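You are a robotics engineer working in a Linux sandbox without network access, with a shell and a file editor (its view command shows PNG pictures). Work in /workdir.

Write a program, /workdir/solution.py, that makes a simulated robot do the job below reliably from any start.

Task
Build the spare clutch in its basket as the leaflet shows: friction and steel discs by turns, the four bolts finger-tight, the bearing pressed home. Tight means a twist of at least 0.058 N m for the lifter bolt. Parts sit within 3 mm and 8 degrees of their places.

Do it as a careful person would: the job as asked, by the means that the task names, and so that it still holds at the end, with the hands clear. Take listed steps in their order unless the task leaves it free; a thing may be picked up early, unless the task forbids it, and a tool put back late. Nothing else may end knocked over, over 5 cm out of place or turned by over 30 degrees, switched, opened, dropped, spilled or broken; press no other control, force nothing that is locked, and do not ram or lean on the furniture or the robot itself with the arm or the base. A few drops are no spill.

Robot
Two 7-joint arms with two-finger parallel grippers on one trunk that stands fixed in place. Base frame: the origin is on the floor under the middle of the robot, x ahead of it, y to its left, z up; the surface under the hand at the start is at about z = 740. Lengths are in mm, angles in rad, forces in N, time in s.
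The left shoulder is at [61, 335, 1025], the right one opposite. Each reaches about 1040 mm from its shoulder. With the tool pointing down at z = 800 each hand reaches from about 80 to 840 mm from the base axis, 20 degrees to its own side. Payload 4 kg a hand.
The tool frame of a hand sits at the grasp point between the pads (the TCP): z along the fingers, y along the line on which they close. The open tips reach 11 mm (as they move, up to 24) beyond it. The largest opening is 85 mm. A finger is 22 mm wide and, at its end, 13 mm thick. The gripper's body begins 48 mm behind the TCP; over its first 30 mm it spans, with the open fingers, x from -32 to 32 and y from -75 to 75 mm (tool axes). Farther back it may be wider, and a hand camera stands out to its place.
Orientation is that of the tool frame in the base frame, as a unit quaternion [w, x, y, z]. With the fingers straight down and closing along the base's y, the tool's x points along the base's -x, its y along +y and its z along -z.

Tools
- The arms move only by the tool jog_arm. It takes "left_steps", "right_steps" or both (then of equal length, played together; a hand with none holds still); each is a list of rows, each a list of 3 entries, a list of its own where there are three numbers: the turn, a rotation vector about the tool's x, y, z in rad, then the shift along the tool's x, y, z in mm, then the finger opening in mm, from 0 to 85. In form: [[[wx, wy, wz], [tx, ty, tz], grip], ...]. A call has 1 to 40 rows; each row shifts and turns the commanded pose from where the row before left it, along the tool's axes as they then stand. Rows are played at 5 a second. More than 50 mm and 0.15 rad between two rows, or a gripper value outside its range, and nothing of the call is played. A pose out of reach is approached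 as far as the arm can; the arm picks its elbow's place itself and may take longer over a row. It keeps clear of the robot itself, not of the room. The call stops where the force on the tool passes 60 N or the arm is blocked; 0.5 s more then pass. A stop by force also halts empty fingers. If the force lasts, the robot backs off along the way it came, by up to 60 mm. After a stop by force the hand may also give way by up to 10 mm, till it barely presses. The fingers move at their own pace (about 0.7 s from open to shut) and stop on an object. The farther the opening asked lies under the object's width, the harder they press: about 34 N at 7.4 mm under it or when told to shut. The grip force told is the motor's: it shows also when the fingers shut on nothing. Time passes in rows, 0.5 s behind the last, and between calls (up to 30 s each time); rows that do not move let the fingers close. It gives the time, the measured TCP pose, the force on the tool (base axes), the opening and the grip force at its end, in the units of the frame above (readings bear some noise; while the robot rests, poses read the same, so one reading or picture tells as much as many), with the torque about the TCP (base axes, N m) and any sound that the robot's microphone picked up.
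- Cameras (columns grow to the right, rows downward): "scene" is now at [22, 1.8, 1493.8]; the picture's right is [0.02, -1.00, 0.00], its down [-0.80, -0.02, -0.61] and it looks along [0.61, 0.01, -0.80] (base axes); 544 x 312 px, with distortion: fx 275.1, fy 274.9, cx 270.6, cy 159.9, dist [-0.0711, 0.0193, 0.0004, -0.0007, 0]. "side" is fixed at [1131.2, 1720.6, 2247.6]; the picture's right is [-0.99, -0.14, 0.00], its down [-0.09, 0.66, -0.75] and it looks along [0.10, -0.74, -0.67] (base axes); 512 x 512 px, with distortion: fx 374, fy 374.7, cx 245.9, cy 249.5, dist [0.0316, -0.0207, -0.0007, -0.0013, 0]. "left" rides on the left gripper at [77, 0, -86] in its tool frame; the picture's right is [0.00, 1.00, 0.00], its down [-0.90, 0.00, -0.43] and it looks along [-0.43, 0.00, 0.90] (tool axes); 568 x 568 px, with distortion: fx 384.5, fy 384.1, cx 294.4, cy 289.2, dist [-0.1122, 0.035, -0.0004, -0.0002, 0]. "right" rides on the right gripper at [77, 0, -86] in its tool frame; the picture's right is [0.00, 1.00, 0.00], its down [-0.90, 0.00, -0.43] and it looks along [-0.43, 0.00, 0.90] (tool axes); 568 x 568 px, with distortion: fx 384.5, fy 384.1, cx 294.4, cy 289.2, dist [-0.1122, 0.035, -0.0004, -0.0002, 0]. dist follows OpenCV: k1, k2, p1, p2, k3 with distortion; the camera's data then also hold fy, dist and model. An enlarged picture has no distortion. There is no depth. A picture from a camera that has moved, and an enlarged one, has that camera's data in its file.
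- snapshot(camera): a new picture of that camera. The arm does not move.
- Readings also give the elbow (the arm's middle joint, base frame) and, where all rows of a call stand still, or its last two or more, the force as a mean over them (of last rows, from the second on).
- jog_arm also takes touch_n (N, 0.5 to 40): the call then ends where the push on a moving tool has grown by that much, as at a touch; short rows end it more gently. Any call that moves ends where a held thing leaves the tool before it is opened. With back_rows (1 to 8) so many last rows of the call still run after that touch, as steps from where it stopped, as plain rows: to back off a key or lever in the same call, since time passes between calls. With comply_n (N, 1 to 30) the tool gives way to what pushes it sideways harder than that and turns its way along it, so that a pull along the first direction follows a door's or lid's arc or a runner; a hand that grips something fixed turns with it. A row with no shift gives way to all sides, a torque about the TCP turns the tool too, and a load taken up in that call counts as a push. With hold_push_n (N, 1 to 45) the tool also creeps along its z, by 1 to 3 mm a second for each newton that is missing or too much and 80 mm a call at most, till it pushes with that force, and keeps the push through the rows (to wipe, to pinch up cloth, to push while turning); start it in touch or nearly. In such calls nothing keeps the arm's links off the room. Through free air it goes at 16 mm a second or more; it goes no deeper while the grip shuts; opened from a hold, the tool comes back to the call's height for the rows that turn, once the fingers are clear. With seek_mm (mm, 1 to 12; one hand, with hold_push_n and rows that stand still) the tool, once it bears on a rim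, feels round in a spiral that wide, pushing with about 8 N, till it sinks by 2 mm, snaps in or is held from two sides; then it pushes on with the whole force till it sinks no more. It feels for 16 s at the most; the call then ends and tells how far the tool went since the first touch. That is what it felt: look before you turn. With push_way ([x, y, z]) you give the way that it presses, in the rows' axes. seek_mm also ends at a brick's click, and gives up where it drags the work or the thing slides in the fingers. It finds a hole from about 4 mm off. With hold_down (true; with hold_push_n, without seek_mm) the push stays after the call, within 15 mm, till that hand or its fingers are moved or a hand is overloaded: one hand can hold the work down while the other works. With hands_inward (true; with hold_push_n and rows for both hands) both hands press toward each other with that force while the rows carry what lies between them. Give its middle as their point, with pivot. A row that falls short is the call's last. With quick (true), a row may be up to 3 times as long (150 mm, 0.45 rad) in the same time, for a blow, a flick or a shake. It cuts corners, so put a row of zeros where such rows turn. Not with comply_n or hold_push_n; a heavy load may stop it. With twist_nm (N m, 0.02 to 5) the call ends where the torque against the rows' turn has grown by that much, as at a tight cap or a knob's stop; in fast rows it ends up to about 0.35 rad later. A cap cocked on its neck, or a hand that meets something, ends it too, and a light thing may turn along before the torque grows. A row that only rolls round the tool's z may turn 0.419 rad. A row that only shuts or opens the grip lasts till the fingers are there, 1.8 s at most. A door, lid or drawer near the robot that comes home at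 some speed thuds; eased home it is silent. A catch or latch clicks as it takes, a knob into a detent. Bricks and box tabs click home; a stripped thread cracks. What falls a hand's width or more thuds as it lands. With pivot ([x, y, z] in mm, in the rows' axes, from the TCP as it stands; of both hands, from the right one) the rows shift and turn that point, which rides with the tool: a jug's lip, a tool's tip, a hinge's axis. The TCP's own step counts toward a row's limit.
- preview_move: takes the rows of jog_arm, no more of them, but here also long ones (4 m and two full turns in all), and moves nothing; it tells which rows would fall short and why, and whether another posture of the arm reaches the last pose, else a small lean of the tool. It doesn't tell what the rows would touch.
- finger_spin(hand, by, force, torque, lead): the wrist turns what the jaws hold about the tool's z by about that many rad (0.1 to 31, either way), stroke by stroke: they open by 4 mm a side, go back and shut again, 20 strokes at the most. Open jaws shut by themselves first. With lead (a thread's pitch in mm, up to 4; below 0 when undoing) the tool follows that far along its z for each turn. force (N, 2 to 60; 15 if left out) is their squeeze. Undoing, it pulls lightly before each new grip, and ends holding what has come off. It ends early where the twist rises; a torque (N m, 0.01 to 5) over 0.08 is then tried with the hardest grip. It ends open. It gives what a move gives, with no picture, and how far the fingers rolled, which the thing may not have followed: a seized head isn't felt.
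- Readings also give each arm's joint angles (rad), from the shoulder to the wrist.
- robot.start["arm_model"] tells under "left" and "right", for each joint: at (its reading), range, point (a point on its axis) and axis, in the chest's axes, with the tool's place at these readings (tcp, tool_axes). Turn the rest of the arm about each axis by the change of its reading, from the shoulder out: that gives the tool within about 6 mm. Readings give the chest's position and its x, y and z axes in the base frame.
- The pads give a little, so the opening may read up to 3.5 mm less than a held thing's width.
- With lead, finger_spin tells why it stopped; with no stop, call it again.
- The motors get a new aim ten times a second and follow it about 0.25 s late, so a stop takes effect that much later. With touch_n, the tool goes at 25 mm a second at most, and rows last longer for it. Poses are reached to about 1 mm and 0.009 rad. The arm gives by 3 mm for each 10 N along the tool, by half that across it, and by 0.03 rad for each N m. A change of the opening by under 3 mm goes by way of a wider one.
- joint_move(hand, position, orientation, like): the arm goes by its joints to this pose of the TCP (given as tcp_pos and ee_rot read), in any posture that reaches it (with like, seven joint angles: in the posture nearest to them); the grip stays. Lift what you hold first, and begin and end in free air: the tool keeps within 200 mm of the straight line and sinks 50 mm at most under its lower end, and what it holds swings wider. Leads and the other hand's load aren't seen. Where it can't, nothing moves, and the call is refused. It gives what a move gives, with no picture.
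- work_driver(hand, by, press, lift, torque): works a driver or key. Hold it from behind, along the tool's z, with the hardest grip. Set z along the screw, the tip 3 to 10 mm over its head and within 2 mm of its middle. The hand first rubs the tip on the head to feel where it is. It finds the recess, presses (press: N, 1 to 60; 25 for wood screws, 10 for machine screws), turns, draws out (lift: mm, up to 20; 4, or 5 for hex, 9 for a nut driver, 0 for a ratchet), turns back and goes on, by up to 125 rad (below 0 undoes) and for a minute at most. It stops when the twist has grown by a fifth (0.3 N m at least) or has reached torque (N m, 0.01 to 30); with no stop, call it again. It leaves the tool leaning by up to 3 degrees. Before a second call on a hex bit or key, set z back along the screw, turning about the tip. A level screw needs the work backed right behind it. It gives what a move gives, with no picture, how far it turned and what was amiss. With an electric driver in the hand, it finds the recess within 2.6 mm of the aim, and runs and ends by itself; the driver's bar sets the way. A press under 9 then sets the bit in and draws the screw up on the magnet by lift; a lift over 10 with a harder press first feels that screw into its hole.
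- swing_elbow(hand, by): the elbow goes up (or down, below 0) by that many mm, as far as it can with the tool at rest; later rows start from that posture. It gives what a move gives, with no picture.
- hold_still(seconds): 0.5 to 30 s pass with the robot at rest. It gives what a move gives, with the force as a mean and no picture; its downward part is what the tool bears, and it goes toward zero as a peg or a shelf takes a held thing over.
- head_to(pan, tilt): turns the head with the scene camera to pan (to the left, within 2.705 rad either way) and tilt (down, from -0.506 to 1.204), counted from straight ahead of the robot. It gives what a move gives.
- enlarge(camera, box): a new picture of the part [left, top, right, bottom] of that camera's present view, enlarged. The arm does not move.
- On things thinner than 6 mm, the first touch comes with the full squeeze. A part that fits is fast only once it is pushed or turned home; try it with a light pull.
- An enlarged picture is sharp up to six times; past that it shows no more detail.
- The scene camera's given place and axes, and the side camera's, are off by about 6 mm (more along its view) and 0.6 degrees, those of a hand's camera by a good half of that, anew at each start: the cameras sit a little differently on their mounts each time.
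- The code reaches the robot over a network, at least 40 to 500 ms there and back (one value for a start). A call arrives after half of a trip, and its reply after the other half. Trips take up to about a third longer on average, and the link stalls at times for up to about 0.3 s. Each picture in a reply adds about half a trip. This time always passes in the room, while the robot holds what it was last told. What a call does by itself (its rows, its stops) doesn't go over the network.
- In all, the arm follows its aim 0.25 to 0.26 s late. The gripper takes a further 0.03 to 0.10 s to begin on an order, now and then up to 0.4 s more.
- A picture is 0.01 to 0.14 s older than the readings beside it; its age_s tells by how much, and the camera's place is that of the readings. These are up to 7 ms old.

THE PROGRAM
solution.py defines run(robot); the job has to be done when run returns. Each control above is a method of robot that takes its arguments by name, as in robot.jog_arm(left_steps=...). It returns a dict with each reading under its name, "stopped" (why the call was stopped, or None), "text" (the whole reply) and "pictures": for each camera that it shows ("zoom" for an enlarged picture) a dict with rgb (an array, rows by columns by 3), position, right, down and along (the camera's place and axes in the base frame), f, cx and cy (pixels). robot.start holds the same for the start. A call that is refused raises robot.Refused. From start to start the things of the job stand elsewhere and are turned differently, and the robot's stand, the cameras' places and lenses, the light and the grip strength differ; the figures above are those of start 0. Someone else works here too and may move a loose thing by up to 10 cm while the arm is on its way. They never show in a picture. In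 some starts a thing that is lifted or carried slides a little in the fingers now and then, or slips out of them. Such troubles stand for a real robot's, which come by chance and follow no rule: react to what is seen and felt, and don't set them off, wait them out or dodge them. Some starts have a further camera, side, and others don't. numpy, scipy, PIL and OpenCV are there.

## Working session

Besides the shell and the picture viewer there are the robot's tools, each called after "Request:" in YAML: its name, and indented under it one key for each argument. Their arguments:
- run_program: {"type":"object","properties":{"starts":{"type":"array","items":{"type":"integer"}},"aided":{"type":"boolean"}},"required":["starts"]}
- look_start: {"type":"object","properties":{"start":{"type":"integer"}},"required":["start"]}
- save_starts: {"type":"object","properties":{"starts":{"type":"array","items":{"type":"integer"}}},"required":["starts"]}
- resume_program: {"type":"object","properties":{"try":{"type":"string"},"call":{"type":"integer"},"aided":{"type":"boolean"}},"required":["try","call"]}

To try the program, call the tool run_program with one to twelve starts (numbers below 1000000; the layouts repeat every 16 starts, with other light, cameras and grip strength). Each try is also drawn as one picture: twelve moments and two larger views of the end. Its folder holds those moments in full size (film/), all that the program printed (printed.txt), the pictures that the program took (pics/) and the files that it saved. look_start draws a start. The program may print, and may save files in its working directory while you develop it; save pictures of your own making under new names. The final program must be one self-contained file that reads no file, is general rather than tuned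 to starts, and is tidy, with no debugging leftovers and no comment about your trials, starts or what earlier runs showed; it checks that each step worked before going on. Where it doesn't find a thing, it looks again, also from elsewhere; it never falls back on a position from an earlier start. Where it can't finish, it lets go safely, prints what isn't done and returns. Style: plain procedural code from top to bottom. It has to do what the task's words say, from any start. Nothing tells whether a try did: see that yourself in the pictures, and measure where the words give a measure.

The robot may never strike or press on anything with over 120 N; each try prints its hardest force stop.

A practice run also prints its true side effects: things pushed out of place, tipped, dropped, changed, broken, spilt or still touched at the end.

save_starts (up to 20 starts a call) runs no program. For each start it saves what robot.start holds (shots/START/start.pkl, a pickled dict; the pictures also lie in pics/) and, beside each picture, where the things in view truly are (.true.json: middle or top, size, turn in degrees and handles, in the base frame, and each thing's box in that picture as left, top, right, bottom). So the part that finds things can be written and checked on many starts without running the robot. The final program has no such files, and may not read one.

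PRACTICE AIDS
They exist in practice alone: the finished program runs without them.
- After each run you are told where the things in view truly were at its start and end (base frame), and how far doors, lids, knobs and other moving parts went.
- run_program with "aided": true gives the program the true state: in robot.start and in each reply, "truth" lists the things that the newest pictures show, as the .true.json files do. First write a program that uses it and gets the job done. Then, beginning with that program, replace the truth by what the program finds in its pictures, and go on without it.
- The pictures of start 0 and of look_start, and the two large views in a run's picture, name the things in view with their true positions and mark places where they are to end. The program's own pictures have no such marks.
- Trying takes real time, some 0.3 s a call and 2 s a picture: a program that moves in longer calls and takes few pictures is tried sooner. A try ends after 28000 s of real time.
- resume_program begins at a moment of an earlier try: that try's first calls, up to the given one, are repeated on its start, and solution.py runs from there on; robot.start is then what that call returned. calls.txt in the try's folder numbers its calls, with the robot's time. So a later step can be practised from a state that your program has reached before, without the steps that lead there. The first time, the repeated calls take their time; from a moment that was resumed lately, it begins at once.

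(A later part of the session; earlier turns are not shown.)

```bash
cd /workdir; cat src/30_vision.py src/40_arm.py
```

```text
# ---------------------------------------------------------------- pictures

def view_of(picture, hand=None):
    """A picture without distortion, with its camera's pose as the robot tells it."""
    rgb = picture['rgb']
    lens = np.array([[picture['f'], 0, picture['cx']], [0, picture.get('fy', picture['f']), picture['cy']], [0, 0, 1]])
    if 'dist' in picture:
        rgb = cv2.undistort(rgb, lens, np.array(picture['dist']))
    camera = shift(*picture['position'])
    camera[:3, :3] = Rotation.from_matrix(np.c_[picture['right'], picture['down'], picture['along']]).as_matrix()
    image = cv2.GaussianBlur(rgb.astype(np.float32), (0, 0), 0.9) + 25
    return dict(image=image, lens=lens, told=camera, hand=hand, clear=np.ones(rgb.shape[:2], np.float32))


def camera_of(view):
    return view['told'] @ state['mount'].get(view['hand'], np.eye(4))


def pixels(view, points):
    """Where points of the camera's frame lie in the picture."""
    spots = points @ view['lens'].T
    return spots[..., :2] / np.maximum(spots[..., 2:], 1)


def sample(image, spots):
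    spots = np.atleast_3d(spots).astype(np.float32)
    return cv2.remap(image, spots[..., 0], spots[..., 1], cv2.INTER_LINEAR, borderMode=cv2.BORDER_CONSTANT)


def outline_in(view, shape, in_camera):
    """The part's edges that this view shows: points, pixels, unit normals and pixels per mm."""
    points, along = edges_seen(shape, inverse(in_camera)[:3, 3])
    spots = pixels(view, moved(in_camera, points))
    along = pixels(view, moved(in_camera, points + 0.1 * along)) - spots
    normals = np.c_[-along[:, 1], along[:, 0]] / (np.hypot(*along.T)[:, None] + 1e-9)
    shown = sample(view['clear'], spots[None])[0] > 0.99
    return points[shown], spots[shown], normals[shown], view['lens'][0, 0] / max(in_camera[2, 3], 50)


def nearest_edges(view, spots, normals, reach):
    """Pixels from each spot to the likeliest edge along its normal, and how distinct that edge is."""
    steps = np.linspace(-1.5 * reach, 1.5 * reach, 2 * int(max(6, 1.5 * reach)) + 1)
    line = spots[:, None] + normals[:, None] * steps[:, None]
    across, sideways = normals[:, None], np.c_[normals[:, 1], -normals[:, 0]][:, None]
    slope = sum(sample(view['image'], line + k * sideways + across) - sample(view['image'], line + k * sideways - across)
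                for k in (-2, 0, 2)) / 3
    drift = sample(view['image'], line + sideways) - sample(view['image'], line - sideways)
    gain = (sample(view['clear'], line) > 0.99) / (sample(view['image'], line).mean((1, 2))[:, None] + 1)
    strength = gain * np.linalg.norm(slope, axis=2)
    clean = np.maximum(strength - gain * np.linalg.norm(drift, axis=2), 0)
    before, middle, after = strength[:, :-2], strength[:, 1:-1], strength[:, 2:]
    merit = np.sqrt(clean[:, 1:-1]) * np.exp(-0.7 * (steps[1:-1] / reach) ** 2) * ((middle > before) & (middle >= after))
    rows, best = np.arange(len(spots)), merit.argmax(1)
    before, middle, after = before[rows, best], middle[rows, best], after[rows, best]
    miss = steps[best + 1] + (steps[1] - steps[0]) * 0.5 * (after - before) / np.maximum(2 * middle - before - after, 1e-6)
    clean = clean[rows, best + 1] * (merit[rows, best] > 0)
    return miss, clean ** 2 / (clean ** 2 + 0.04 ** 2)


def fit_edges(shape, views, in_camera, spread, reaches, start=0):
    """Adjusts the unknowns of in_camera(unknowns, view) until the part's edges lie on those of the views.

    Returns them and, for each view, the share of the edges that it bears out.  Blur makes a part look a
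    little larger or smaller than it is, so its apparent size is one more unknown.
    """
    def pose_in(view, unknowns):
        pose = in_camera(unknowns[:-1] * spread, view)
        return placed(pose, pose[:3, 3] * (1 + unknowns[-1] * 0.15 / shape['radius']))

    unknowns, count = np.r_[start / spread, 0], len(spread) + 1
    for reach in reaches:
        rows = []
        for view in views:
            points, spots, normals, scale = outline_in(view, shape, pose_in(view, unknowns))
            if len(points) < 12:
                return unknowns[:-1] * spread, np.zeros(len(views))
            miss, weight = nearest_edges(view, spots, normals, max(reach * scale, 2.0))
            slopes = [((pixels(view, moved(pose_in(view, unknowns + nudge), points)) - spots) * normals).sum(1)
                      for nudge in 1e-3 * np.eye(count)]
            rows.append(np.c_[np.transpose(slopes) * 1e3 / scale, miss / scale, weight,
                              np.full(len(miss), max(reach / 2.5, 0.8 / scale))])
        slopes, (miss, weight, tolerance) = np.vstack(rows)[:, :count], np.vstack(rows)[:, count:].T
        step = np.zeros(count)
        for widen in (2, 1, 1, 1):
            trust = weight / (1 + ((miss - slopes @ step) / (widen * tolerance)) ** 2) ** 2 / (8 * tolerance ** 2)
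            step = np.linalg.solve(slopes.T * trust @ slopes + np.eye(count), slopes.T * trust @ miss - unknowns)
        unknowns += step
    support = [row[:, -2] * np.exp(-0.25 * ((row[:, -3] - row[:, :count] @ step) / row[:, -1]) ** 2) for row in rows]
    return unknowns[:-1] * spread, np.array([share.mean() for share in support])


def tinted(image, tint, pitch):
    """How much each pixel looks like the tint: a hue, given as (warm or cold, greenness), or a small 'dark' spot."""
    warmth = image[..., 0] - image[..., 2]
    if tint == 'dark':
        light, half = image.max(2), int(14 / pitch)
        ends = np.rint(circle(half, half, half, 12)).astype(int).tolist()
        lines = [cv2.line(np.zeros((2 * half + 1,) * 2, np.uint8), a, b, 1) for a, b in zip(ends, ends[6:])]
        shade = np.min([cv2.morphologyEx(light, cv2.MORPH_BLACKHAT, line, borderType=cv2.BORDER_REPLICATE) for line in lines], 0)
        return np.clip((shade - 0.05) / 0.25, 0, 1) * np.exp(-(warmth / 0.4) ** 4)
    greenness = image[..., 1] - (image[..., 0] + image[..., 2]) / 2
    return np.clip((tint[0] * warmth - 0.2) / 0.2, 0, 1) * np.exp(-((greenness - tint[0] * tint[1] * warmth) / 0.09) ** 2)


def plan_of(view, corner, size, pitch, tint):
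    """The view laid on a level square from this corner: two layers of edge directions and one of the tint."""
    to_camera = inverse(camera_of(view))
    lay = view['lens'] @ np.c_[to_camera[:3, :2] * pitch, moved(to_camera, corner)]
    shrink = pitch * view['lens'][0, 0] / max((lay @ [size / 2, size / 2, 1])[2], 50)
    image = cv2.GaussianBlur(view['image'], (0, 0), 0.45 * shrink) if shrink > 1.5 else view['image']
    image, clear = (cv2.warpPerspective(layer, lay, (size, size), flags=cv2.INTER_LINEAR | cv2.WARP_INVERSE_MAP)
                    for layer in (np.log(image), view['clear']))
    clear = (cv2.erode(clear, np.ones((3, 3))) > 0.99).astype(np.float32)
    gx, gy = cv2.Scharr(image, -1, 1, 0) / 16, cv2.Scharr(image, -1, 0, 1) / 16
    energy = (gx * gx + gy * gy).sum(2) + 0.15 ** 2
    colour = tinted(image, tint, pitch) if tint else 0 * clear
    layers = np.dstack([(gx * gx - gy * gy).sum(2) / energy, 2 * (gx * gy).sum(2) / energy, colour])
    return cv2.GaussianBlur(layers * clear[..., None], (0, 0), 0.7)


def on_level(eye, points, centre):
    """Where the eye sees the points on the level plane through the centre, counted from there."""
    return (eye + (points - eye) * (centre[2] - eye[2]) / (points[:, 2:] - eye[2]) - centre)[:, :2]


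def sweep(part, views, poses, reach, pitch, colour=1.0):
    """Slides the part level from each of the poses, by up to reach, over the views; colour weighs its tint.

    Returns a square of scores for each pose, and the shift that belongs to each of its rows and columns.
    """
    shape, paint = part['shape'], part['paint']
    centre = np.mean([moved(pose, [0, 0, 0.6 * shape['height']]) for pose in poses], 0)
    steps, margin = int(reach / pitch), int((1.15 * shape['radius'] + 0.8 * shape['height'] + 4) / pitch)
    size, corner = fft.next_fast_len(2 * (steps + margin) + 1, True), centre - pitch * (steps + margin) * np.r_[1, 1, 0]
    plans = [fft.rfft2(plan_of(view, corner, size, pitch, part['tint']).transpose(2, 0, 1)) for view in views]
    eyes, scores = [camera_of(view)[:3, 3] for view in views], []
    for pose in poses:
        spectrum = 0
        for eye, plan in zip(eyes, plans):
            points, along = edges_roughly_seen(shape, (eye - pose[:3, 3]) @ pose[:3, :3])
            count, marks = len(points), moved(pose, np.vstack([points, paint, points + 0.1 * along]))
            spots = on_level(eye, marks, centre) / pitch + margin
            way = 2 * np.arctan2(*(spots[-count:] - spots[:count]).T[::-1])
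            cell = np.clip(np.rint(spots[:-count]).astype(int), 0, 2 * margin) @ [1, size]
            weights = np.r_[-np.cos(way) / count, -np.sin(way) / count, np.full(len(paint), colour / len(paint))]
            stencil = np.bincount(np.r_[cell[:count], cell[:count] + size ** 2, cell[count:] + 2 * size ** 2], weights,
                                  3 * size ** 2).astype(np.float32).reshape(3, size, size)
            spectrum = spectrum + (plan * fft.rfft2(stencil).conj()).sum(0)
        scores.append(fft.irfft2(spectrum, (size, size))[:2 * steps + 1, :2 * steps + 1] / len(views))
    return np.array(scores), (np.arange(2 * steps + 1) - steps) * pitch


def best_matches(part, views, poses, reach, pitch, colour=1.0):
    """Each of the poses slid to where it matches best, with its score, the best first."""
    scores, offsets = sweep(part, views, poses, reach, pitch, colour)
    matches = []
    for score, pose in zip(scores, poses):
        row, column = np.unravel_index(score.argmax(), score.shape)
        matches.append((score.max(), shift(offsets[column], offsets[row]) @ pose))
    return sorted(matches, key=lambda match: -match[0])


# ---------------------------------------------------------------- the arms

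DETOURS = (0, 0, 25), (0, 0, 60), (-70, 0, 30), (-70, 70, 60), (-70, -70, 60), (-150, 0, 60), (-130, 100, 110)


def call(control, **arguments):
    reply = getattr(state['robot'], control)(**arguments)
    state['now'].update(reply)
    return reply


def tool_pose(hand):
    pose = shift(*state['now'][hand + '_tcp_pos'] + state['bias'][hand])
    pose[:3, :3] = Rotation.from_quat(np.roll(state['now'][hand + '_ee_rot'], -1)).as_matrix()
    return pose


def opening_of(hand):
    return float(np.clip(state['now'][hand + '_grip_width'], 0, 85))


def angles_of(hand):
    return np.array(state['now'][hand + '_joint angles'])


def arm_at(hand, angles):
    """Tool poses, joint places and joint axes for rows of joint angles."""
    model = state['model'][hand]
    pose = np.tile(state['chest'], (len(angles), 1, 1))
    places, axes = [], []
    for axis, point, at, angle in zip(model['axis'], model['point'], model['at'], angles.T):
        axis = np.array(axis) / np.linalg.norm(axis)
        places.append(pose[:, :3, :3] @ point + pose[:, :3, 3])
        axes.append(pose[:, :3, :3] @ axis)
        joint = np.tile(np.eye(4), (len(angles), 1, 1))
        joint[:, :3, :3] = Rotation.from_rotvec(np.outer(angle - at, axis)).as_matrix()
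        joint[:, :3, 3] = point - joint[:, :3, :3] @ point
        pose = pose @ joint
    tool = shift(*model['tcp'])
    tool[:3, :3] = Rotation.from_matrix(np.transpose(model['tool_axes'])).as_matrix()
    return pose @ tool, np.stack(places, 1), np.stack(axes, 1)


def postures(hand, goals):
    """Joint angles, elbow straight up, for each tool pose, and the room left to the joints (-1 if out of reach)."""
    goals = np.reshape(goals, (-1, 4, 4))
    _, places, axes = arm_at(hand, np.zeros((1, 7)))
    outward = goals[:, :3, 3] - 310 * goals[:, :3, 2] - places[0, 0]
    angles = np.tile([0, 0.7, 0, 1.3, 0, 1.1, 0], (len(goals), 1))
    angles[:, 0] = np.sign(axes[0, 0, 2]) * np.arctan2(outward[:, 1], outward[:, 0])
    tools, _, axes = arm_at(hand, angles)
    offset = np.linalg.inv(tools) @ goals
    angles[:, 6] = np.sign(axes[0, 6] @ tools[0, :3, 2]) * np.arctan2(offset[:, 1, 0] - offset[:, 0, 1],
                                                                     offset[:, 0, 0] + offset[:, 1, 1])
    for _ in range(18):
        tools, places, axes = arm_at(hand, angles)
        error = np.c_[goals[:, :3, 3] - tools[:, :3, 3], 300 * rotation_vector(goals @ np.linalg.inv(tools))]
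        slopes = np.dstack([np.cross(axes, tools[:, None, :3, 3] - places), 300 * axes])
        slopes[:, 2] = 0
        step = np.linalg.solve(slopes @ slopes.transpose(0, 2, 1) + 100 * np.eye(7), slopes @ error[..., None])[..., 0]
        angles += step / np.maximum(1, np.abs(step).max(1, keepdims=True) / 0.4)
    angles = np.radians(wrapped(np.degrees(angles), 360))
    low, high = np.transpose(state['model'][hand]['range'])
    room = np.c_[angles - low, high - angles, angles[:, 3] - 0.35].min(1)
    return angles, np.where(np.linalg.norm(error, axis=1) < 1, room, -1)


def hand_balls(opening):
    """Balls (x, y, z, radius in the tool frame) that fill the hand; the big ones include a margin."""
    half, tip = opening / 2, tip_reach(opening)
    section = (2, 2), (6.5, 2), (11, 6), (2, 12), (6.5, 12), (11, 14), (2, 24), (11, 24)
    balls = [(x, side * (half + y), tip - z, 2) for side in (-1, 1) for x in (-9, -3, 3, 9) for y, z in section]
    balls += [(0, side * y, z, radius) for side in (-1, 1)
              for y, z, radius in ((half + 12, tip - 48, 20), (48, -52, 26), (45, -82, 28))]
    balls += [(-45, y, z, 28) for y in (-20, 20) for z in (-100, -122)] + [(85, 0, -95, 30), (0, 0, -85, 42)]
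    return np.array(balls + [(0, 0, z, radius) for z, radius in ((-135, 54), (-190, 54), (-250, 60), (-310, 60))])


def block(pose, x, y, top):
    """An obstacle: a box over these ranges of the pose's x and y, from its z = 0 up to top."""
    return inverse(pose @ shift(np.mean(x), np.mean(y))), np.array([np.ptp(x), np.ptp(y)]) / 2, 0, 0, top


def tube(pose, inner, outer, top):
    """An obstacle: a tube round the pose's z."""
    return inverse(pose), np.zeros(2), inner, outer, top


def gap_to(obstacle, points):
    into, half, inner, outer, top = obstacle
    points = moved(into, points)
    x, y = np.abs(points[..., 0]) - half[0], np.abs(points[..., 1]) - half[1]
    flat = np.hypot(np.maximum(x, 0), np.maximum(y, 0)) + np.minimum(np.maximum(x, y), 0)
    across = np.maximum(flat - outer, inner - flat if inner else -np.inf)
    along = np.maximum(points[..., 2] - top, -points[..., 2])
    return np.hypot(np.maximum(across, 0), np.maximum(along, 0)) + np.minimum(np.maximum(across, along), 0)


def clearances(tools, balls, obstacles):
    """For each tool pose, the gap (up to 15) between the balls that ride with it and each obstacle."""
    centres = balls[:, :3] @ tools[:, :3, :3].transpose(0, 2, 1) + tools[:, None, :3, 3]
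    middles = centres.mean(0)
    reaches = np.linalg.norm(centres - middles, axis=2).max(0) + balls[:, 3]
    gaps = np.full((len(tools), len(obstacles)), 15.0)
    for number, obstacle in enumerate(obstacles):
        near = gap_to(obstacle, middles) - reaches < 15
        if near.any():
            gaps[:, number] = (gap_to(obstacle, centres[:, near]) - balls[near, 3]).min(1, initial=15)
    return gaps


def lowest(tools, balls):
    """For each tool pose, the height of the lowest of its balls over the bench."""
    return (tools[..., 2, :3] @ balls[:, :3].T + tools[..., 2, 3:] - balls[:, 3]).min(-1) - state['bench'][2, 3]


def rest_of(hand):
    """Where the hand waits while the other one works: beside its own shoulder, well above the bench."""
    return shift(330, 360 if hand == 'left' else -320, state['bench'][2, 3] + 230)


def surroundings(hand):
    """The wall beside the bench, the partition and the leaflet behind it, the other hand and the robot's trunk."""
    bench, other = state['bench'], HANDS[hand == 'left']
    return [block(bench, (-900, 900), (-900, -568), 1500), block(bench, (450, 900), (-900, 900), 700),
            block(bench @ LEAFLET, (0, 150), (-215, 215), 305), tube(lifted(rest_of(other), -50), 0, 120, 600),
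            block(shift(), (-300, 40), (-200, 200), 1150)]


def obstacles(hand, but=None):
    """All that a hand must not touch: the surroundings, the bench with its racks and bolt block, and the parts."""
    bench = state['bench']
    fixed = [block(lifted(bench, -100), (-900, 900), (-900, 900), 100), block(bench, (-70, 70), (-75, 75), 6),
             block(bench, (-77, 77), (-402, -368), 17.6)]
    fixed += [tube(bench @ shift(x, y), 0, 6, 11) for x in (-59, 59) for y in (-64, 64)]
    for x, y, half in ((-20, 250, 130), (150, 175, 204)):
        for side in (-1, 1):
            fixed += [block(bench @ shift(x + side * 31, y), (-4, 4), (-half, half), 12),
                      block(bench @ shift(x, y + side * (half - 4)), (-35, 35), (-4, 4), 12)]
    return surroundings(hand) + fixed + [tube(thing['pose'] @ shift(x, y, bottom), inner, outer, top - bottom)
                                         for thing in state['things'] + state['built'] if thing is not but
                                         for x, y, inner, outer, bottom, top in thing['part']['tubes']]


def clutch_top():
    """The height of what is built, over the bench."""
    tops = [thing['pose'][2, 3] + thing['part']['shape']['height'] for thing in state['built']]
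    return max(tops) - state['bench'][2, 3]


def work_layer():
    """The layer of loose parts on the bench, and the clutch that stands out of it."""
    bench = state['bench']
    return [block(lifted(bench, -100), (-900, 900), (-900, 900), 142),
            tube(bench, 0, 66, 60), tube(bench, 0, 38, clutch_top())]


def airspace(hand):
    """What a hand keeps out of on its way."""
    return surroundings(hand) + work_layer()


def lifted(pose, height):
    return shift(z=height) @ pose


def jog(hand, goal=None, opening=None, pace=30, **guards):
    """Moves the tool on a straight line, by pace in a row, or works the fingers.  Returns why it was stopped, if so."""
    start = state['aim'][hand]
    goal = start if goal is None else goal
    if opening is not None:
        state['grip'][hand] = float(opening)
    way, turning = goal[:3, 3] - start[:3, 3], rotation_vector(inverse(start) @ goal)
    count = int(np.clip(np.ceil(max(np.linalg.norm(way) / pace, np.linalg.norm(turning) / 0.06)), 1, 40))
    frames = [(start @ screw([0, 0, 0, *turning * k / count]))[:3, :3] for k in range(count)]
    rows = [[(turning / count).tolist(), (way / count @ frame).tolist(), state['grip'][hand]] for frame in frames]
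    stopped = call('jog_arm', **{hand + '_steps': rows}, **guards)['stopped']
    astray = np.linalg.norm(tool_pose(hand)[:3, 3] - goal[:3, 3]) > 5
    state['aim'][hand] = tool_pose(hand) if stopped or astray else goal
    return stopped


def bear_down(hand, force, rows, **options):
    """Lets the tool creep straight down until it pushes with this force, for so many rows."""
    still = [[0, 0, 0], [0, 0, 0], state['grip'][hand]]
    call('jog_arm', **{hand + '_steps': [still] * rows}, hold_push_n=force,
         push_way=(-tool_pose(hand)[2, :3]).tolist(), **options)
    state['aim'][hand] = tool_pose(hand)


def swing(hand, goal, angles, halvings=0):
    """Moves the tool to the goal by the joints, which end near these angles; if refused, in halves.

    Tells whether it got there.
    """
    quaternion = np.roll(Rotation.from_matrix(goal[:3, :3]).as_quat(), 1)
    try:
        stopped = call('joint_move', hand=hand, position=(goal[:3, 3] - state['bias'][hand]).tolist(),
                       orientation=quaternion.tolist(), like=angles.tolist())['stopped']
    except state['robot'].Refused:
        halfway = (angles_of(hand) + angles) / 2
        return (halvings > 0 and swing(hand, arm_at(hand, halfway[None])[0][0], halfway, halvings - 1)
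                and swing(hand, goal, angles, halvings - 1))
    state['aim'][hand] = tool_pose(hand) if stopped else goal
    if stopped:
        raise Trouble(f'the {hand} arm was stopped on its way ({stopped})')
    return True


def settle(hand, goal):
    """Brings the tool through free air to a goal near by."""
    if not swing(hand, goal, angles_of(hand)):
        jog(hand, goal, pace=4, touch_n=8)


def rise(hand, height):
    """Takes the tool straight up.  After a push this needs more than one go, as the arm first gives the push up."""
    goal = lifted(state['aim'][hand], height)
    for _ in range(3):
        stopped = jog(hand, goal, pace=10)
        if stopped:
            raise Trouble(f'the {hand} hand was stopped as it rose ({stopped})')
        if state['aim'][hand] is goal:
            break


def load_balls(hand):
    """The hand's balls, with rings of them round what it holds."""
    balls = hand_balls(opening_of(hand))
    if hand in state['held']:
        rim = moved(state['held'][hand]['in hand'], hull_of(state['held'][hand]['part']))
        balls = np.vstack([balls, np.c_[rim, np.full(len(rim), 3)]])
    return balls


def hull_of(part, margin=0):
    return ring([part['shape']['radius'] + margin], [0, part['shape']['height']], 12)


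def route_is_clear(hand, stops, balls):
    """Whether hand and elbow keep in the airspace on the way through these postures, as well as they do at its ends."""
    path = np.vstack([np.linspace(start, end, 20) for start, end in zip(stops, stops[1:])])
    tools, places, _ = arm_at(hand, path)
    elbows, around = np.array([shift(*place) for place in places[:, 3]]), airspace(hand)
    gaps = np.c_[clearances(tools, balls, around), clearances(elbows, np.array([[0, 0, 0, 60]]), around)]
    return (gaps > np.minimum(gaps[[0, -1]].min(0) - 2, 5)).all()


def above_all(pose, balls):
    """The pose raised, if need be, until the balls clear the loose parts and the clutch."""
    tools = np.array([lifted(pose, height) for height in range(0, 160, 4)])
    return tools[np.argmax(clearances(tools, balls, work_layer()).min(1) > 10)]


def travel(hand, goal):
    """Takes the tool up out of the parts, and across by a clear route to the goal, or to just above it."""
    if state['active'] != hand:
        park(state['active'])
        state['active'] = hand
    balls = load_balls(hand)
    start, end = above_all(state['aim'][hand], balls), above_all(goal, balls)
    if not np.allclose(start, state['aim'][hand]):
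        rise(hand, start[2, 3] - state['aim'][hand][2, 3])
    if np.allclose(start, end):
        return
    middle = placed(start, (start[:3, 3] + end[:3, 3]) / 2), placed(end, (start[:3, 3] + end[:3, 3]) / 2)
    poses = np.array([end] + [shift(*away) @ pose for pose in (start, *middle, end) for away in DETOURS])
    lengths = np.r_[0, np.tile(np.linalg.norm(DETOURS, axis=1), 4)]
    angles, room = postures(hand, poses)
    vias = 1 + np.flatnonzero(room[1:] > 0.05)
    routes = [[0]] + [[via, 0] for via in vias]
    routes += [[one, other, 0] for one in vias for other in vias if one <= len(poses) // 2 < other]
    tries = 3 * (room[0] > 0.01)
    for route in sorted(routes, key=lambda route: lengths[route].sum() + 30 * len(route)):
        if tries and route_is_clear(hand, [angles_of(hand), *angles[route]], balls):
            if all(swing(hand, poses[stop], angles[stop], 3) for stop in route):
                return
            tries -= 1
    state['barred'][hand].append(goal)
    raise NoWay(f'there is no clear way for the {hand} arm')


def barred(hand, goals):
    """For each tool pose, how many times the hand has failed to get to one like it."""
    return sum((np.linalg.norm(goals[:, :3, 3] - pose[:3, 3], axis=1) < 90)
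               & (np.linalg.norm(goals[:, :3, :3] - pose[:3, :3], axis=(1, 2)) < 0.6) for pose in state['barred'][hand])


def travel_to_best(hand, goals, costs):
    """Travels to the cheapest of the goals that the arm can get to.  Returns its number."""
    for _ in range(5 * np.isfinite(costs.min())):
        best = np.argmin(costs + 100 * barred(hand, np.array(goals)))
        try:
            travel(hand, goals[best])
            return best
        except NoWay as trouble:
            print(f'Going elsewhere: {trouble}.')
    raise NoWay(f'the {hand} hand cannot be brought there')


def park(hand):
    state['active'] = hand
    spots = [rest_of(hand) @ shift(0, y) @ turn('z', yaw) @ DOWN for y in (0, -20, 20) for yaw in range(0, 360, 30)]
    travel_to_best(hand, spots, efforts(hand, spots, load_balls(hand), airspace(hand)))


def efforts(hand, goals, balls, around, headroom=0):
    """What each tool pose costs in joint travel, stretch and nearness to what is around; inf where it cannot be had.

    With headroom, the arm has to reach that far above the pose as well.
    """
    goals, costs = np.array(goals), np.full(len(goals), np.inf)
    left = np.flatnonzero(lowest(goals, balls) > -1.2)
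    if len(left):
        gaps = clearances(goals[left], balls, around)
        left, gaps = left[gaps.min(1) > -1.2], gaps[gaps.min(1) > -1.2]
    if len(left):
        angles, room = postures(hand, [goals[left], lifted(goals[left], headroom)][:1 + (headroom > 0)])
        angles, room = angles[:len(left)], room.reshape(-1, len(left)).min(0)
        cost = 3 * np.abs(angles - angles_of(hand)).max(1) + 30 * np.maximum(0.3 - room, 0)
        nearness = 2 * np.maximum(2 - gaps, 0) ** 2 + 0.5 * np.maximum(5 - gaps, 0)
        costs[left] = np.where(room > 0.1, cost + nearness.max(1) + 0.1 * nearness.sum(1), np.inf)
    return costs
```

```bash
cd /workdir; cat src/50_look.py src/55_find.py
```

```text
# ---------------------------------------------------------------- looking

TABLE = 740
EYE = shift(77, 0, -86) @ turn('y', -25.46) @ turn('z', 90)
ROUND_TOUR = (260, 12), (260, 35), (340, 12), (260, 35), (240, 25), (195, 25), (300, 25), (280, 35), (210, 15)


def picture_of(hand, point, radius):
    """An enlarged view of a ball from the hand's camera, with the fingers masked out."""
    tool, whole = tool_pose(hand), state['whole'][hand]
    x, y, depth = moved(inverse(tool @ EYE @ state['mount'].get(hand, np.eye(4))), point)
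    squeeze = 1 + whole['dist'][0] * min((x * x + y * y) / depth ** 2, 1)
    size = np.array(whole['rgb'].shape[1::-1])
    half = np.clip(radius * whole['f'] / depth, size[0] / 12, size.min() / 2)
    middle = np.clip(np.array([x, y]) / depth * squeeze * whole['f'] + [whole['cx'], whole['cy']], half, size - half)
    reply = call('enlarge', camera=hand, box=[int(edge) for edge in (*(middle - half), *(middle + half))])
    view = view_of(reply['pictures']['zoom'], hand)
    view.update(told=shift(*state['bias'][hand]) @ view['told'], tool=tool_pose(hand), opening=opening_of(hand))
    mask_fingers(view)
    return view


def box(pose, xs, ys, zs):
    return moved(pose, [(x, y, z) for x in xs for y in ys for z in zs])


def hide(view, corners):
    """Masks the solid with these corners out of the view."""
    corners = moved(inverse(camera_of(view)), corners)
    points = np.linspace(corners[:, None], corners[None], 12).reshape(-1, 3)
    spots = np.rint(pixels(view, points[points[:, 2] > 20])).astype(np.int32)
    if len(spots):
        cv2.fillConvexPoly(view['clear'], cv2.convexHull(spots), 0)


def mask_fingers(view):
    half, tip, grow = view['opening'] / 2, tip_reach(view['opening']), 0.8 if view['hand'] in state['mount'] else 8
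    for side in (-1, 1):
        for wide, inner, outer, low, high in ((11, 0, 7.5, 0, -38), (11, 5, 13.5, -6, -38), (20, -2, 45, -38, -80)):
            hide(view, box(view['tool'], (-wide - grow, wide + grow),
                           (side * (half + inner - grow), side * (half + outer + grow)), (tip + low + grow, tip + high)))


def viewpoint(point, distance, yaw, tilt):
    """The tool pose that has the point at this distance in the part of its picture that the fingers leave free."""
    tool = turn('z', yaw) @ DOWN @ turn('y', tilt)
    return placed(tool, point - moved(tool @ EYE @ turn('x', 13), [0, 0, distance]))


def look(hand, point, radius, distance, unlike=(), slant=12):
    """Takes the hand's camera to where it sees the point at about this slant, and not as the views in unlike do."""
    poses = [viewpoint(point, distance, yaw, tilt) for yaw in range(0, 360, 15) for tilt in range(-40, 51, 10)]
    sights = np.array([(pose @ EYE)[:3, 3] - point for pose in poses]) / distance
    cost = efforts(hand, poses, hand_balls(opening_of(hand)) + [0, 0, 0, 12], airspace(hand))
    cost += 0.4 * np.abs(np.degrees(np.arccos(sights[:, 2])) - slant) + [0.1 * (180 - lean(pose)) for pose in poses]
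    for view in unlike:
        sight = camera_of(view)[:3, 3] - point
        cost += 30 * np.exp(-((sights - sight / np.linalg.norm(sight)) ** 2).sum(1) / 0.3 ** 2)
        cost += [6 * pose[:3, 0] @ view['tool'][:3, 0] for pose in poses]
    travel_to_best(hand, poses, cost)
    return picture_of(hand, point, radius)


def locate_basket():
    """Finds the basket roughly in the first pictures or, failing that, in more from the head."""
    pictures, matches = state['whole'], []
    for pan, tilt in ((0, 0.75), (0.4, 0.95), (-0.4, 0.95), (0, 1.15), (0, 0.92)):
        for view in map(view_of, pictures.values()):
            matches += [best_matches(BASKET, [view], [shift(x, y, TABLE) @ turn('z', yaw) for yaw in (-12, 0, 12)], 75, 3)[0]
                        for x in range(300, 800, 140) for y in range(-280, 281, 140)]
        score, pose = max(matches, key=lambda match: match[0])
        if score > 1:
            break
        call('head_to', pan=pan, tilt=tilt)
        pictures = call('snapshot', camera='scene')['pictures']
    if score < 0.75:
        raise Trouble('the basket is not to be seen')
    state.update(bench=pose, built=[dict(part=BASKET, pose=pose)], last=pose[:3, 3])
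    return state['built'][0]


def solve_mount(hand, views):
    """Finds how the hand's camera sits on its mount, and where the basket is, from views of it from all sides."""
    guess, spread = state['bench'], np.array([5, 5, 7, 0.01, 0.01, 0.01, 20, 20, 10, 0.1])
    starts = [guess @ shift(z=z) @ turn('z', yaw) for z in (-12, -6, 0, 6, 12) for yaw in range(-8, 9, 4)]
    seen = [inverse(view['told']) @ best_matches(BASKET, [view], starts, 35, 1.5)[0][1] for view in views]
    marks = ring([90], [6], 4)

    def bench_at(unknowns):
        return guess @ screw([*unknowns[6:9], 0, 0, unknowns[9]])

    def in_camera(unknowns, view):
        return inverse(view['told'] @ screw(unknowns)) @ bench_at(unknowns)

    def misses(unknowns):
        return np.r_[unknowns, np.ravel([pixels(view, moved(in_camera(unknowns * spread, view), marks))
                                         - pixels(view, moved(pose, marks)) for view, pose in zip(views, seen)]) / 4]

    rough = spread * least_squares(misses, np.zeros(10), loss='soft_l1').x
    unknowns, support = fit_edges(BASKET['shape'], views, in_camera, spread, (4, 4, 3, 2, 1.5, 1, 0.7, 0.5, 0.5), rough)
    return screw(unknowns), bench_at(unknowns), np.sort(support)[1]


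def calibrate(hand):
    """Looks at the basket from several sides to learn how the hand's camera sits.

    The first hand to do so fixes the bench frame; the other one's readings are brought into line with it.
    """
    views = []
    for distance, slant in ROUND_TOUR:
        views.append(look(hand, moved(state['bench'], [0, 0, 15]), 115, distance, views, slant))
        if len(views) >= 6:
            mount, bench, support = solve_mount(hand, views[-6:])
            if support > 0.42:
                break
    else:
        raise Trouble(f'the {hand} camera does not make out the basket')
    if state['mount']:
        state['bias'][hand] = state['bench'][:3, 3] - bench[:3, 3]
        state['aim'][hand] = shift(*state['bias'][hand]) @ state['aim'][hand]
        bench = state['bench'] @ turn('z', heading(inverse(state['bench']) @ bench) / 2)
    state['bench'] = state['built'][0]['pose'] = bench
    state['mount'][hand] = mount


# ---------------------------------------------------------------- finding parts

FREE = 5, 5, 4, 0.12, 0.12, 0.2
UPRIGHT = 5, 5, 0.5, 0.003, 0.003, 0.2
REGIONS = {'left': ((-125, 245), (-40, 470)), 'right': ((-125, 400), (-560, -40))}


def middle_of(part, pose):
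    return moved(pose, [0, 0, part['shape']['height'] / 2])


def refine(part, pose, views, spread, first=2.5):
    """The pose adjusted, within about this spread, to the edges in the views, and how well they bear it out.

    The last view decides where the part is: one taken from another posture of the arm may be a little off.
    """
    pivot, order = shift(z=part['shape']['height'] / 2), [id(view) for view in views]

    def adjusted(move):
        return about(pose @ pivot, move[:6]) @ inverse(pivot)

    def in_camera(move, view):
        return shift(*move[6 + 2 * order.index(id(view)):][:2]) @ inverse(camera_of(view)) @ adjusted(move)

    spread = np.r_[spread, [0.4] * (2 * len(views) - 2)]
    move, support = fit_edges(part['shape'], views, in_camera, spread, np.geomspace(first, 0.35, 7))
    return adjusted(move), support.min()


def likeness(part, pose, view):
    """How much of the part's tint shows where it should."""
    if part['tint'] is None:
        return 1.0
    middle, margin = middle_of(part, pose), int(part['shape']['radius']) + 35
    plan = plan_of(view, middle - [margin, margin, 0], 2 * margin + 1, 1, part['tint'])
    spots = on_level(camera_of(view)[:3, 3], moved(pose, part['paint']), middle)
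    return sample(plan, spots[None] + margin)[..., 2].mean()


def shows(part, pose, views):
    """Whether the colour there speaks for the part; a grey one has to cover the friction disc under it.

    Glare can wash a colour out, so one view that has it is enough.
    """
    if part is STEEL or part is CENTRE:
        return all(likeness(FRICTION, lifted(pose, 9 * (part is CENTRE)), view) < 0.4 for view in views)
    return part is BOLT or any(likeness(part, pose, view) > 0.3 for view in views)


def best_turn(part, pose, views, spread, count=5):
    """The best fit from this pose and from some turns of it about the part's axis."""
    count = count if part['period'] > 15 else 1
    turns = [turn('z', wrapped(k * part['period'] / count, part['period'])) for k in range(count)]
    return best_of(refine(part, pose @ yaw, views, spread) for yaw in turns)


def best_of(fits):
    return max(fits, key=lambda fit: fit[1], default=(None, 0))


def closer(part, views, poses, reach, tries, flat=UPRIGHT):
    """The part's pose, from one of these within reach, and how well the views bear it out.

    Of each way to lie, so many matches are tried; flat is the spread for those that do not lean.
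    """
    def fitted(pose, count=1):
        pose, support = best_turn(part, pose, views, flat if lean(pose) < 1 else FREE, count)
        return pose, support - 0.05 * (lean(pose) > 1)

    pitch, ways = np.clip(part['shape']['radius'] / 30, 0.6, 1.5), {}
    for _, pose in best_matches(part, views, poses, reach, pitch, 0.2 if part is BOLT else 1):
        ways.setdefault((round(lean(pose)), round(pose[2, 3]) * (lean(pose) < 1)), []).append(pose)
    best = best_of(fitted(pose) for (slope, _), poses in ways.items() for pose in poses[:tries if slope else 1])
    return fitted(best[0], 5) if tries > 1 else best


def lies_at(part, point):
    """The poses in which the part may lie at this point of the table; a bolt in its block stands 6 mm higher."""
    x, y, _ = moved(inverse(state['bench']), point)
    level = state['bench'][2, 3] + 6 * (part is BOLT and abs(x) < 77 and abs(y + 385) < 13)
    return [shift(*point[:2], level) @ lie for lie in part['lies']]


def glimpses(part, views, poses, reach):
    """Scores and points at which the views show something like the part in one of the poses, the likeliest first."""
    pitch = np.clip(part['shape']['radius'] / 12, 1.5, 2.5)
    scores, offsets = sweep(part, views, poses, reach, pitch)
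    scores, across = scores.max(0), 2 * int(part['shape']['radius'] / pitch) + 1
    peaks = scores == cv2.dilate(scores, np.ones((across, across)))
    best, middle = np.argwhere(peaks)[np.argsort(-scores[peaks])][:8], middle_of(part, poses[0])
    return [(scores[row, column], middle + [offsets[column], offsets[row], 0]) for row, column in best]


def hunt(part, views, point, reach, top):
    """The part's pose within reach of the point, however it has landed and with its middle up to top over the bench."""
    def tumbles_at(spot, heights):
        poses = [shift(*spot + [0, 0, height]) @ tumble for height in heights for tumble in part['tumbles']]
        return [pose for pose in poses if moved(pose, core)[:, 2].min() > state['bench'][2, 3] - 3]

    core, radius, found, spots = hull_of(part, -4), part['shape']['radius'], [], []
    for height in np.arange(part['shape']['height'] / 2 - 6 * (radius < 10), top, 6):
        poses = tumbles_at(np.r_[point[:2], state['bench'][2, 3]], [height])
        found += glimpses(part, views, poses, reach)[:3] if poses else []
    for _, spot in sorted(found, key=lambda glimpse: -glimpse[0]):
        if len(spots) < 4 and all(np.linalg.norm(spot - other) > max(10, 0.4 * radius) for other in spots):
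            spots.append(spot)
    fits = [closer(part, views, tumbles_at(spot, (-2, 2)), 8, 2, FREE) for spot in spots]
    return best_of(fit for fit in fits if shows(part, fit[0], views))


def crowded(part, middle, others):
    """Whether a part there would be off the table, or where the basket or one of the others is."""
    x, y, _ = moved(inverse(state['bench']), middle)
    if not (-130 < x < 445 and -565 < y < 480) or np.hypot(x, y) < 66 or np.hypot(abs(x) - 59, abs(y) - 64) < 9:
        return True
    for other in others:
        away, (inner, outer) = np.hypot(*(middle - middle_of(other['part'], other['pose']))[:2]), span(other['part'])
        if inner - part['shape']['radius'] < away < outer + 4:
            return True
    return False


def span(part):
    """The inner and outer radius of the part's body."""
    return part['tubes'][0][2:4]


def notice(view, point, reach):
    """Brings the lists of loose things and of doubtful ones up to date with what the view shows round the point."""
    def free(thing):
        return not crowded(thing['part'], middle_of(thing['part'], thing['pose']), things)

    hide(view, box(state['bench'] @ LEAFLET, (0, 5), (-215, 215), (0, 305)))
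    table, rest = shift(*point[:2], state['bench'][2, 3]), dict(view, clear=view['clear'].copy())
    things, hints = [], [hint for hint in state['hints'] if not in_sight(hint, view, point, reach)]
    for part in PARTS:
        few = [table @ lie for lie in part['lies'][::len(part['lies']) // 8 + 1]]
        for score, spot in glimpses(part, [rest], few, reach):
            if score > part['glimpse'] and not crowded(part, spot, things):
                pose, support = closer(part, [rest], lies_at(part, spot), 14, 1)
                thing = dict(part=part, pose=pose, views=[view], merit=support + 0.3 * likeness(part, pose, rest))
                if support > 0.5 and thing['merit'] > (0.72 if part['tint'] else 0.85) and free(thing):
                    things.append(thing)
                elif thing['merit'] > (0.5 if part['tint'] else 0.62):
                    hints.append(thing)
        for thing in state['things']:
            if thing['part'] is part and free(thing) and not in_sight(thing, view, point, reach):
                things.append(thing)
        for thing in things:
            if thing['part'] is part and not span(part)[0]:
                hide(rest, moved(thing['pose'], ring([span(part)[1] + 1], [0, part['tubes'][0][5]], 12)))
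    state.update(things=things, hints=list(filter(free, hints)))


def in_sight(thing, view, point, reach):
    rim = moved(inverse(camera_of(view)) @ thing['pose'], hull_of(thing['part'], 4))
    clear = sample(view['clear'], pixels(view, rim)[None])
    return clear.min() > 0.99 and np.abs(thing['pose'][:2, 3] - point[:2]).max() < reach - 15


def hand_for(point):
    """The hand on the point's side of the basket; near the middle, the one that is at work."""
    side = moved(inverse(state['bench']), point)[1]
    return state['active'] if abs(side) < 100 else HANDS[int(side < 0)]


def survey(point, distance, slant=12):
    """Looks at the table round the point and notes what lies there.  Returns the view, if one could be had."""
    try:
        view = look(hand_for(point), point, 0.41 * distance, distance, slant=slant)
    except Trouble as trouble:
        print(f'A place was not seen: {trouble}.')
        return None
    notice(view, point, distance / 2)
    return view


def tiles(hand, pitch):
    """Points about this far apart all over the hand's side of the table, but for what is behind the leaflet."""
    xs, ys = (np.linspace(low, high, 2 * round((high - low) / pitch) + 1)[1::2] for low, high in REGIONS[hand])
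    return [moved(state['bench'], [x, y, 10]) for y in ys for x in xs if x < 245 or y < -150]


def examine(part, spot):
    """The part that lies at about this spot on the table, by two close views; None if they do not show it."""
    radius = part['shape']['radius']
    view = survey(spot, 215 + 3 * radius)
    seen = [(np.hypot(*(middle_of(part, thing['pose']) - spot)[:2]), thing) for thing in state['things'] + state['hints']
            if thing['part'] is part and thing['views'][0] is view]
    if not seen or min(away for away, _ in seen) > radius + 20:
        return None
    thing = min(seen, key=lambda pair: pair[0])[1]
    spot = middle_of(part, thing['pose'])
    forget(thing)
    try:
        views = [view, look(view['hand'], spot, radius + 40, 190 + 2 * radius, [view], 22)]
    except Trouble as trouble:
        print(f'A second view was not to be had: {trouble}.')
        views = [view]
    pose, support = closer(part, views, lies_at(part, spot), 14, 3)
    if support < 0.5 and len(views) > 1:
        pose, support = best_of([(pose, support), hunt(part, views, spot, 12 + radius / 2, 20 + radius / 2)])
    if support < 0.42 or not shows(part, pose, views):
        return None
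    state['things'].append(dict(part=part, pose=pose, views=views, merit=support + 0.3))
    return state['things'][-1]


def astray_on_clutch(part):
    """The part as it lies on the clutch or close beside it, by two views; None if they do not show it."""
    point, radius, views = moved(state['bench'], [0, 0, 50]), part['shape']['radius'], []
    for _ in range(2):
        views.append(look(state['active'], point, 85 + 1.1 * radius, 215 + 2 * radius, views, 17))
        for thing in state['built']:
            if thing['part'] is part and not span(part)[0]:
                hide(views[-1], moved(thing['pose'], hull_of(part)))
    pose, support = hunt(part, views, point, 75 + 0.7 * radius, clutch_top() + 15 + part['shape']['height'] / 2)
    return dict(part=part, pose=pose, views=views) if support > 0.4 else None


def bolt_against(thing):
    """The bolt, if any, that stands so close to the thing that it could be pinched or lifted with it."""
    middle, radius = middle_of(thing['part'], thing['pose']), thing['part']['shape']['radius']
    pose, support = hunt(BOLT, thing['views'], middle, radius + 4, 16)
    if support < 0.45 or np.hypot(*(middle_of(BOLT, pose) - middle)[:2]) > radius + 4:
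        return None
    state['things'] = [other for other in state['things'] if other['part'] is not BOLT or apart(other['pose'], pose) > 15]
    state['things'].append(dict(part=BOLT, pose=pose, views=thing['views'], merit=support + 0.3))
    return state['things'][-1]


def search(part, tried, distance, slant, pitch):
    """Looks where such a part was seen last, then round that place, then all over the table from this distance."""
    def likeliest(things, patience):
        ranked = [(sum(apart(thing['pose'], pose) < 10 for pose in tried),
                   apart(thing['pose'], state['bench']) - 500 * thing['merit'], number)
                  for number, thing in enumerate(things) if thing['part'] is part]
        return things[min(ranked)[2]] if ranked and min(ranked)[0] < patience else None

    points = [point for hand in HANDS for point in tiles(hand, pitch)]
    while True:
        known = likeliest(state['things'], 5)
        lead = known or likeliest(state['hints'], 2)
        if lead:
            forget(lead)
            tried.append(lead['pose'])
            state['last'] = middle_of(part, lead['pose'])
            thing = examine(part, state['last'])
            if thing:
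                return thing
            if known:
                survey(state['last'], 380, 20)
        elif points:
            points.sort(key=lambda point: (hand_for(point) != state['active'], np.linalg.norm(point - state['last'])))
            survey(points.pop(0), distance, slant)
        else:
            return None


def find(part, tried):
    """A loose part of this kind, seen just now.  The places that are looked into go on the list of those tried."""
    for distance, slant, pitch in (380, 12, 230), (290, 28, 170), (230, 20, 130):
        thing = search(part, tried, distance, slant, pitch) or astray_on_clutch(part)
        if thing:
            return thing
    raise Trouble(f'no {part["name"]} is to be seen')


def forget(thing):
    for kind in ('things', 'hints'):
        state[kind] = [other for other in state[kind] if other is not thing]
```

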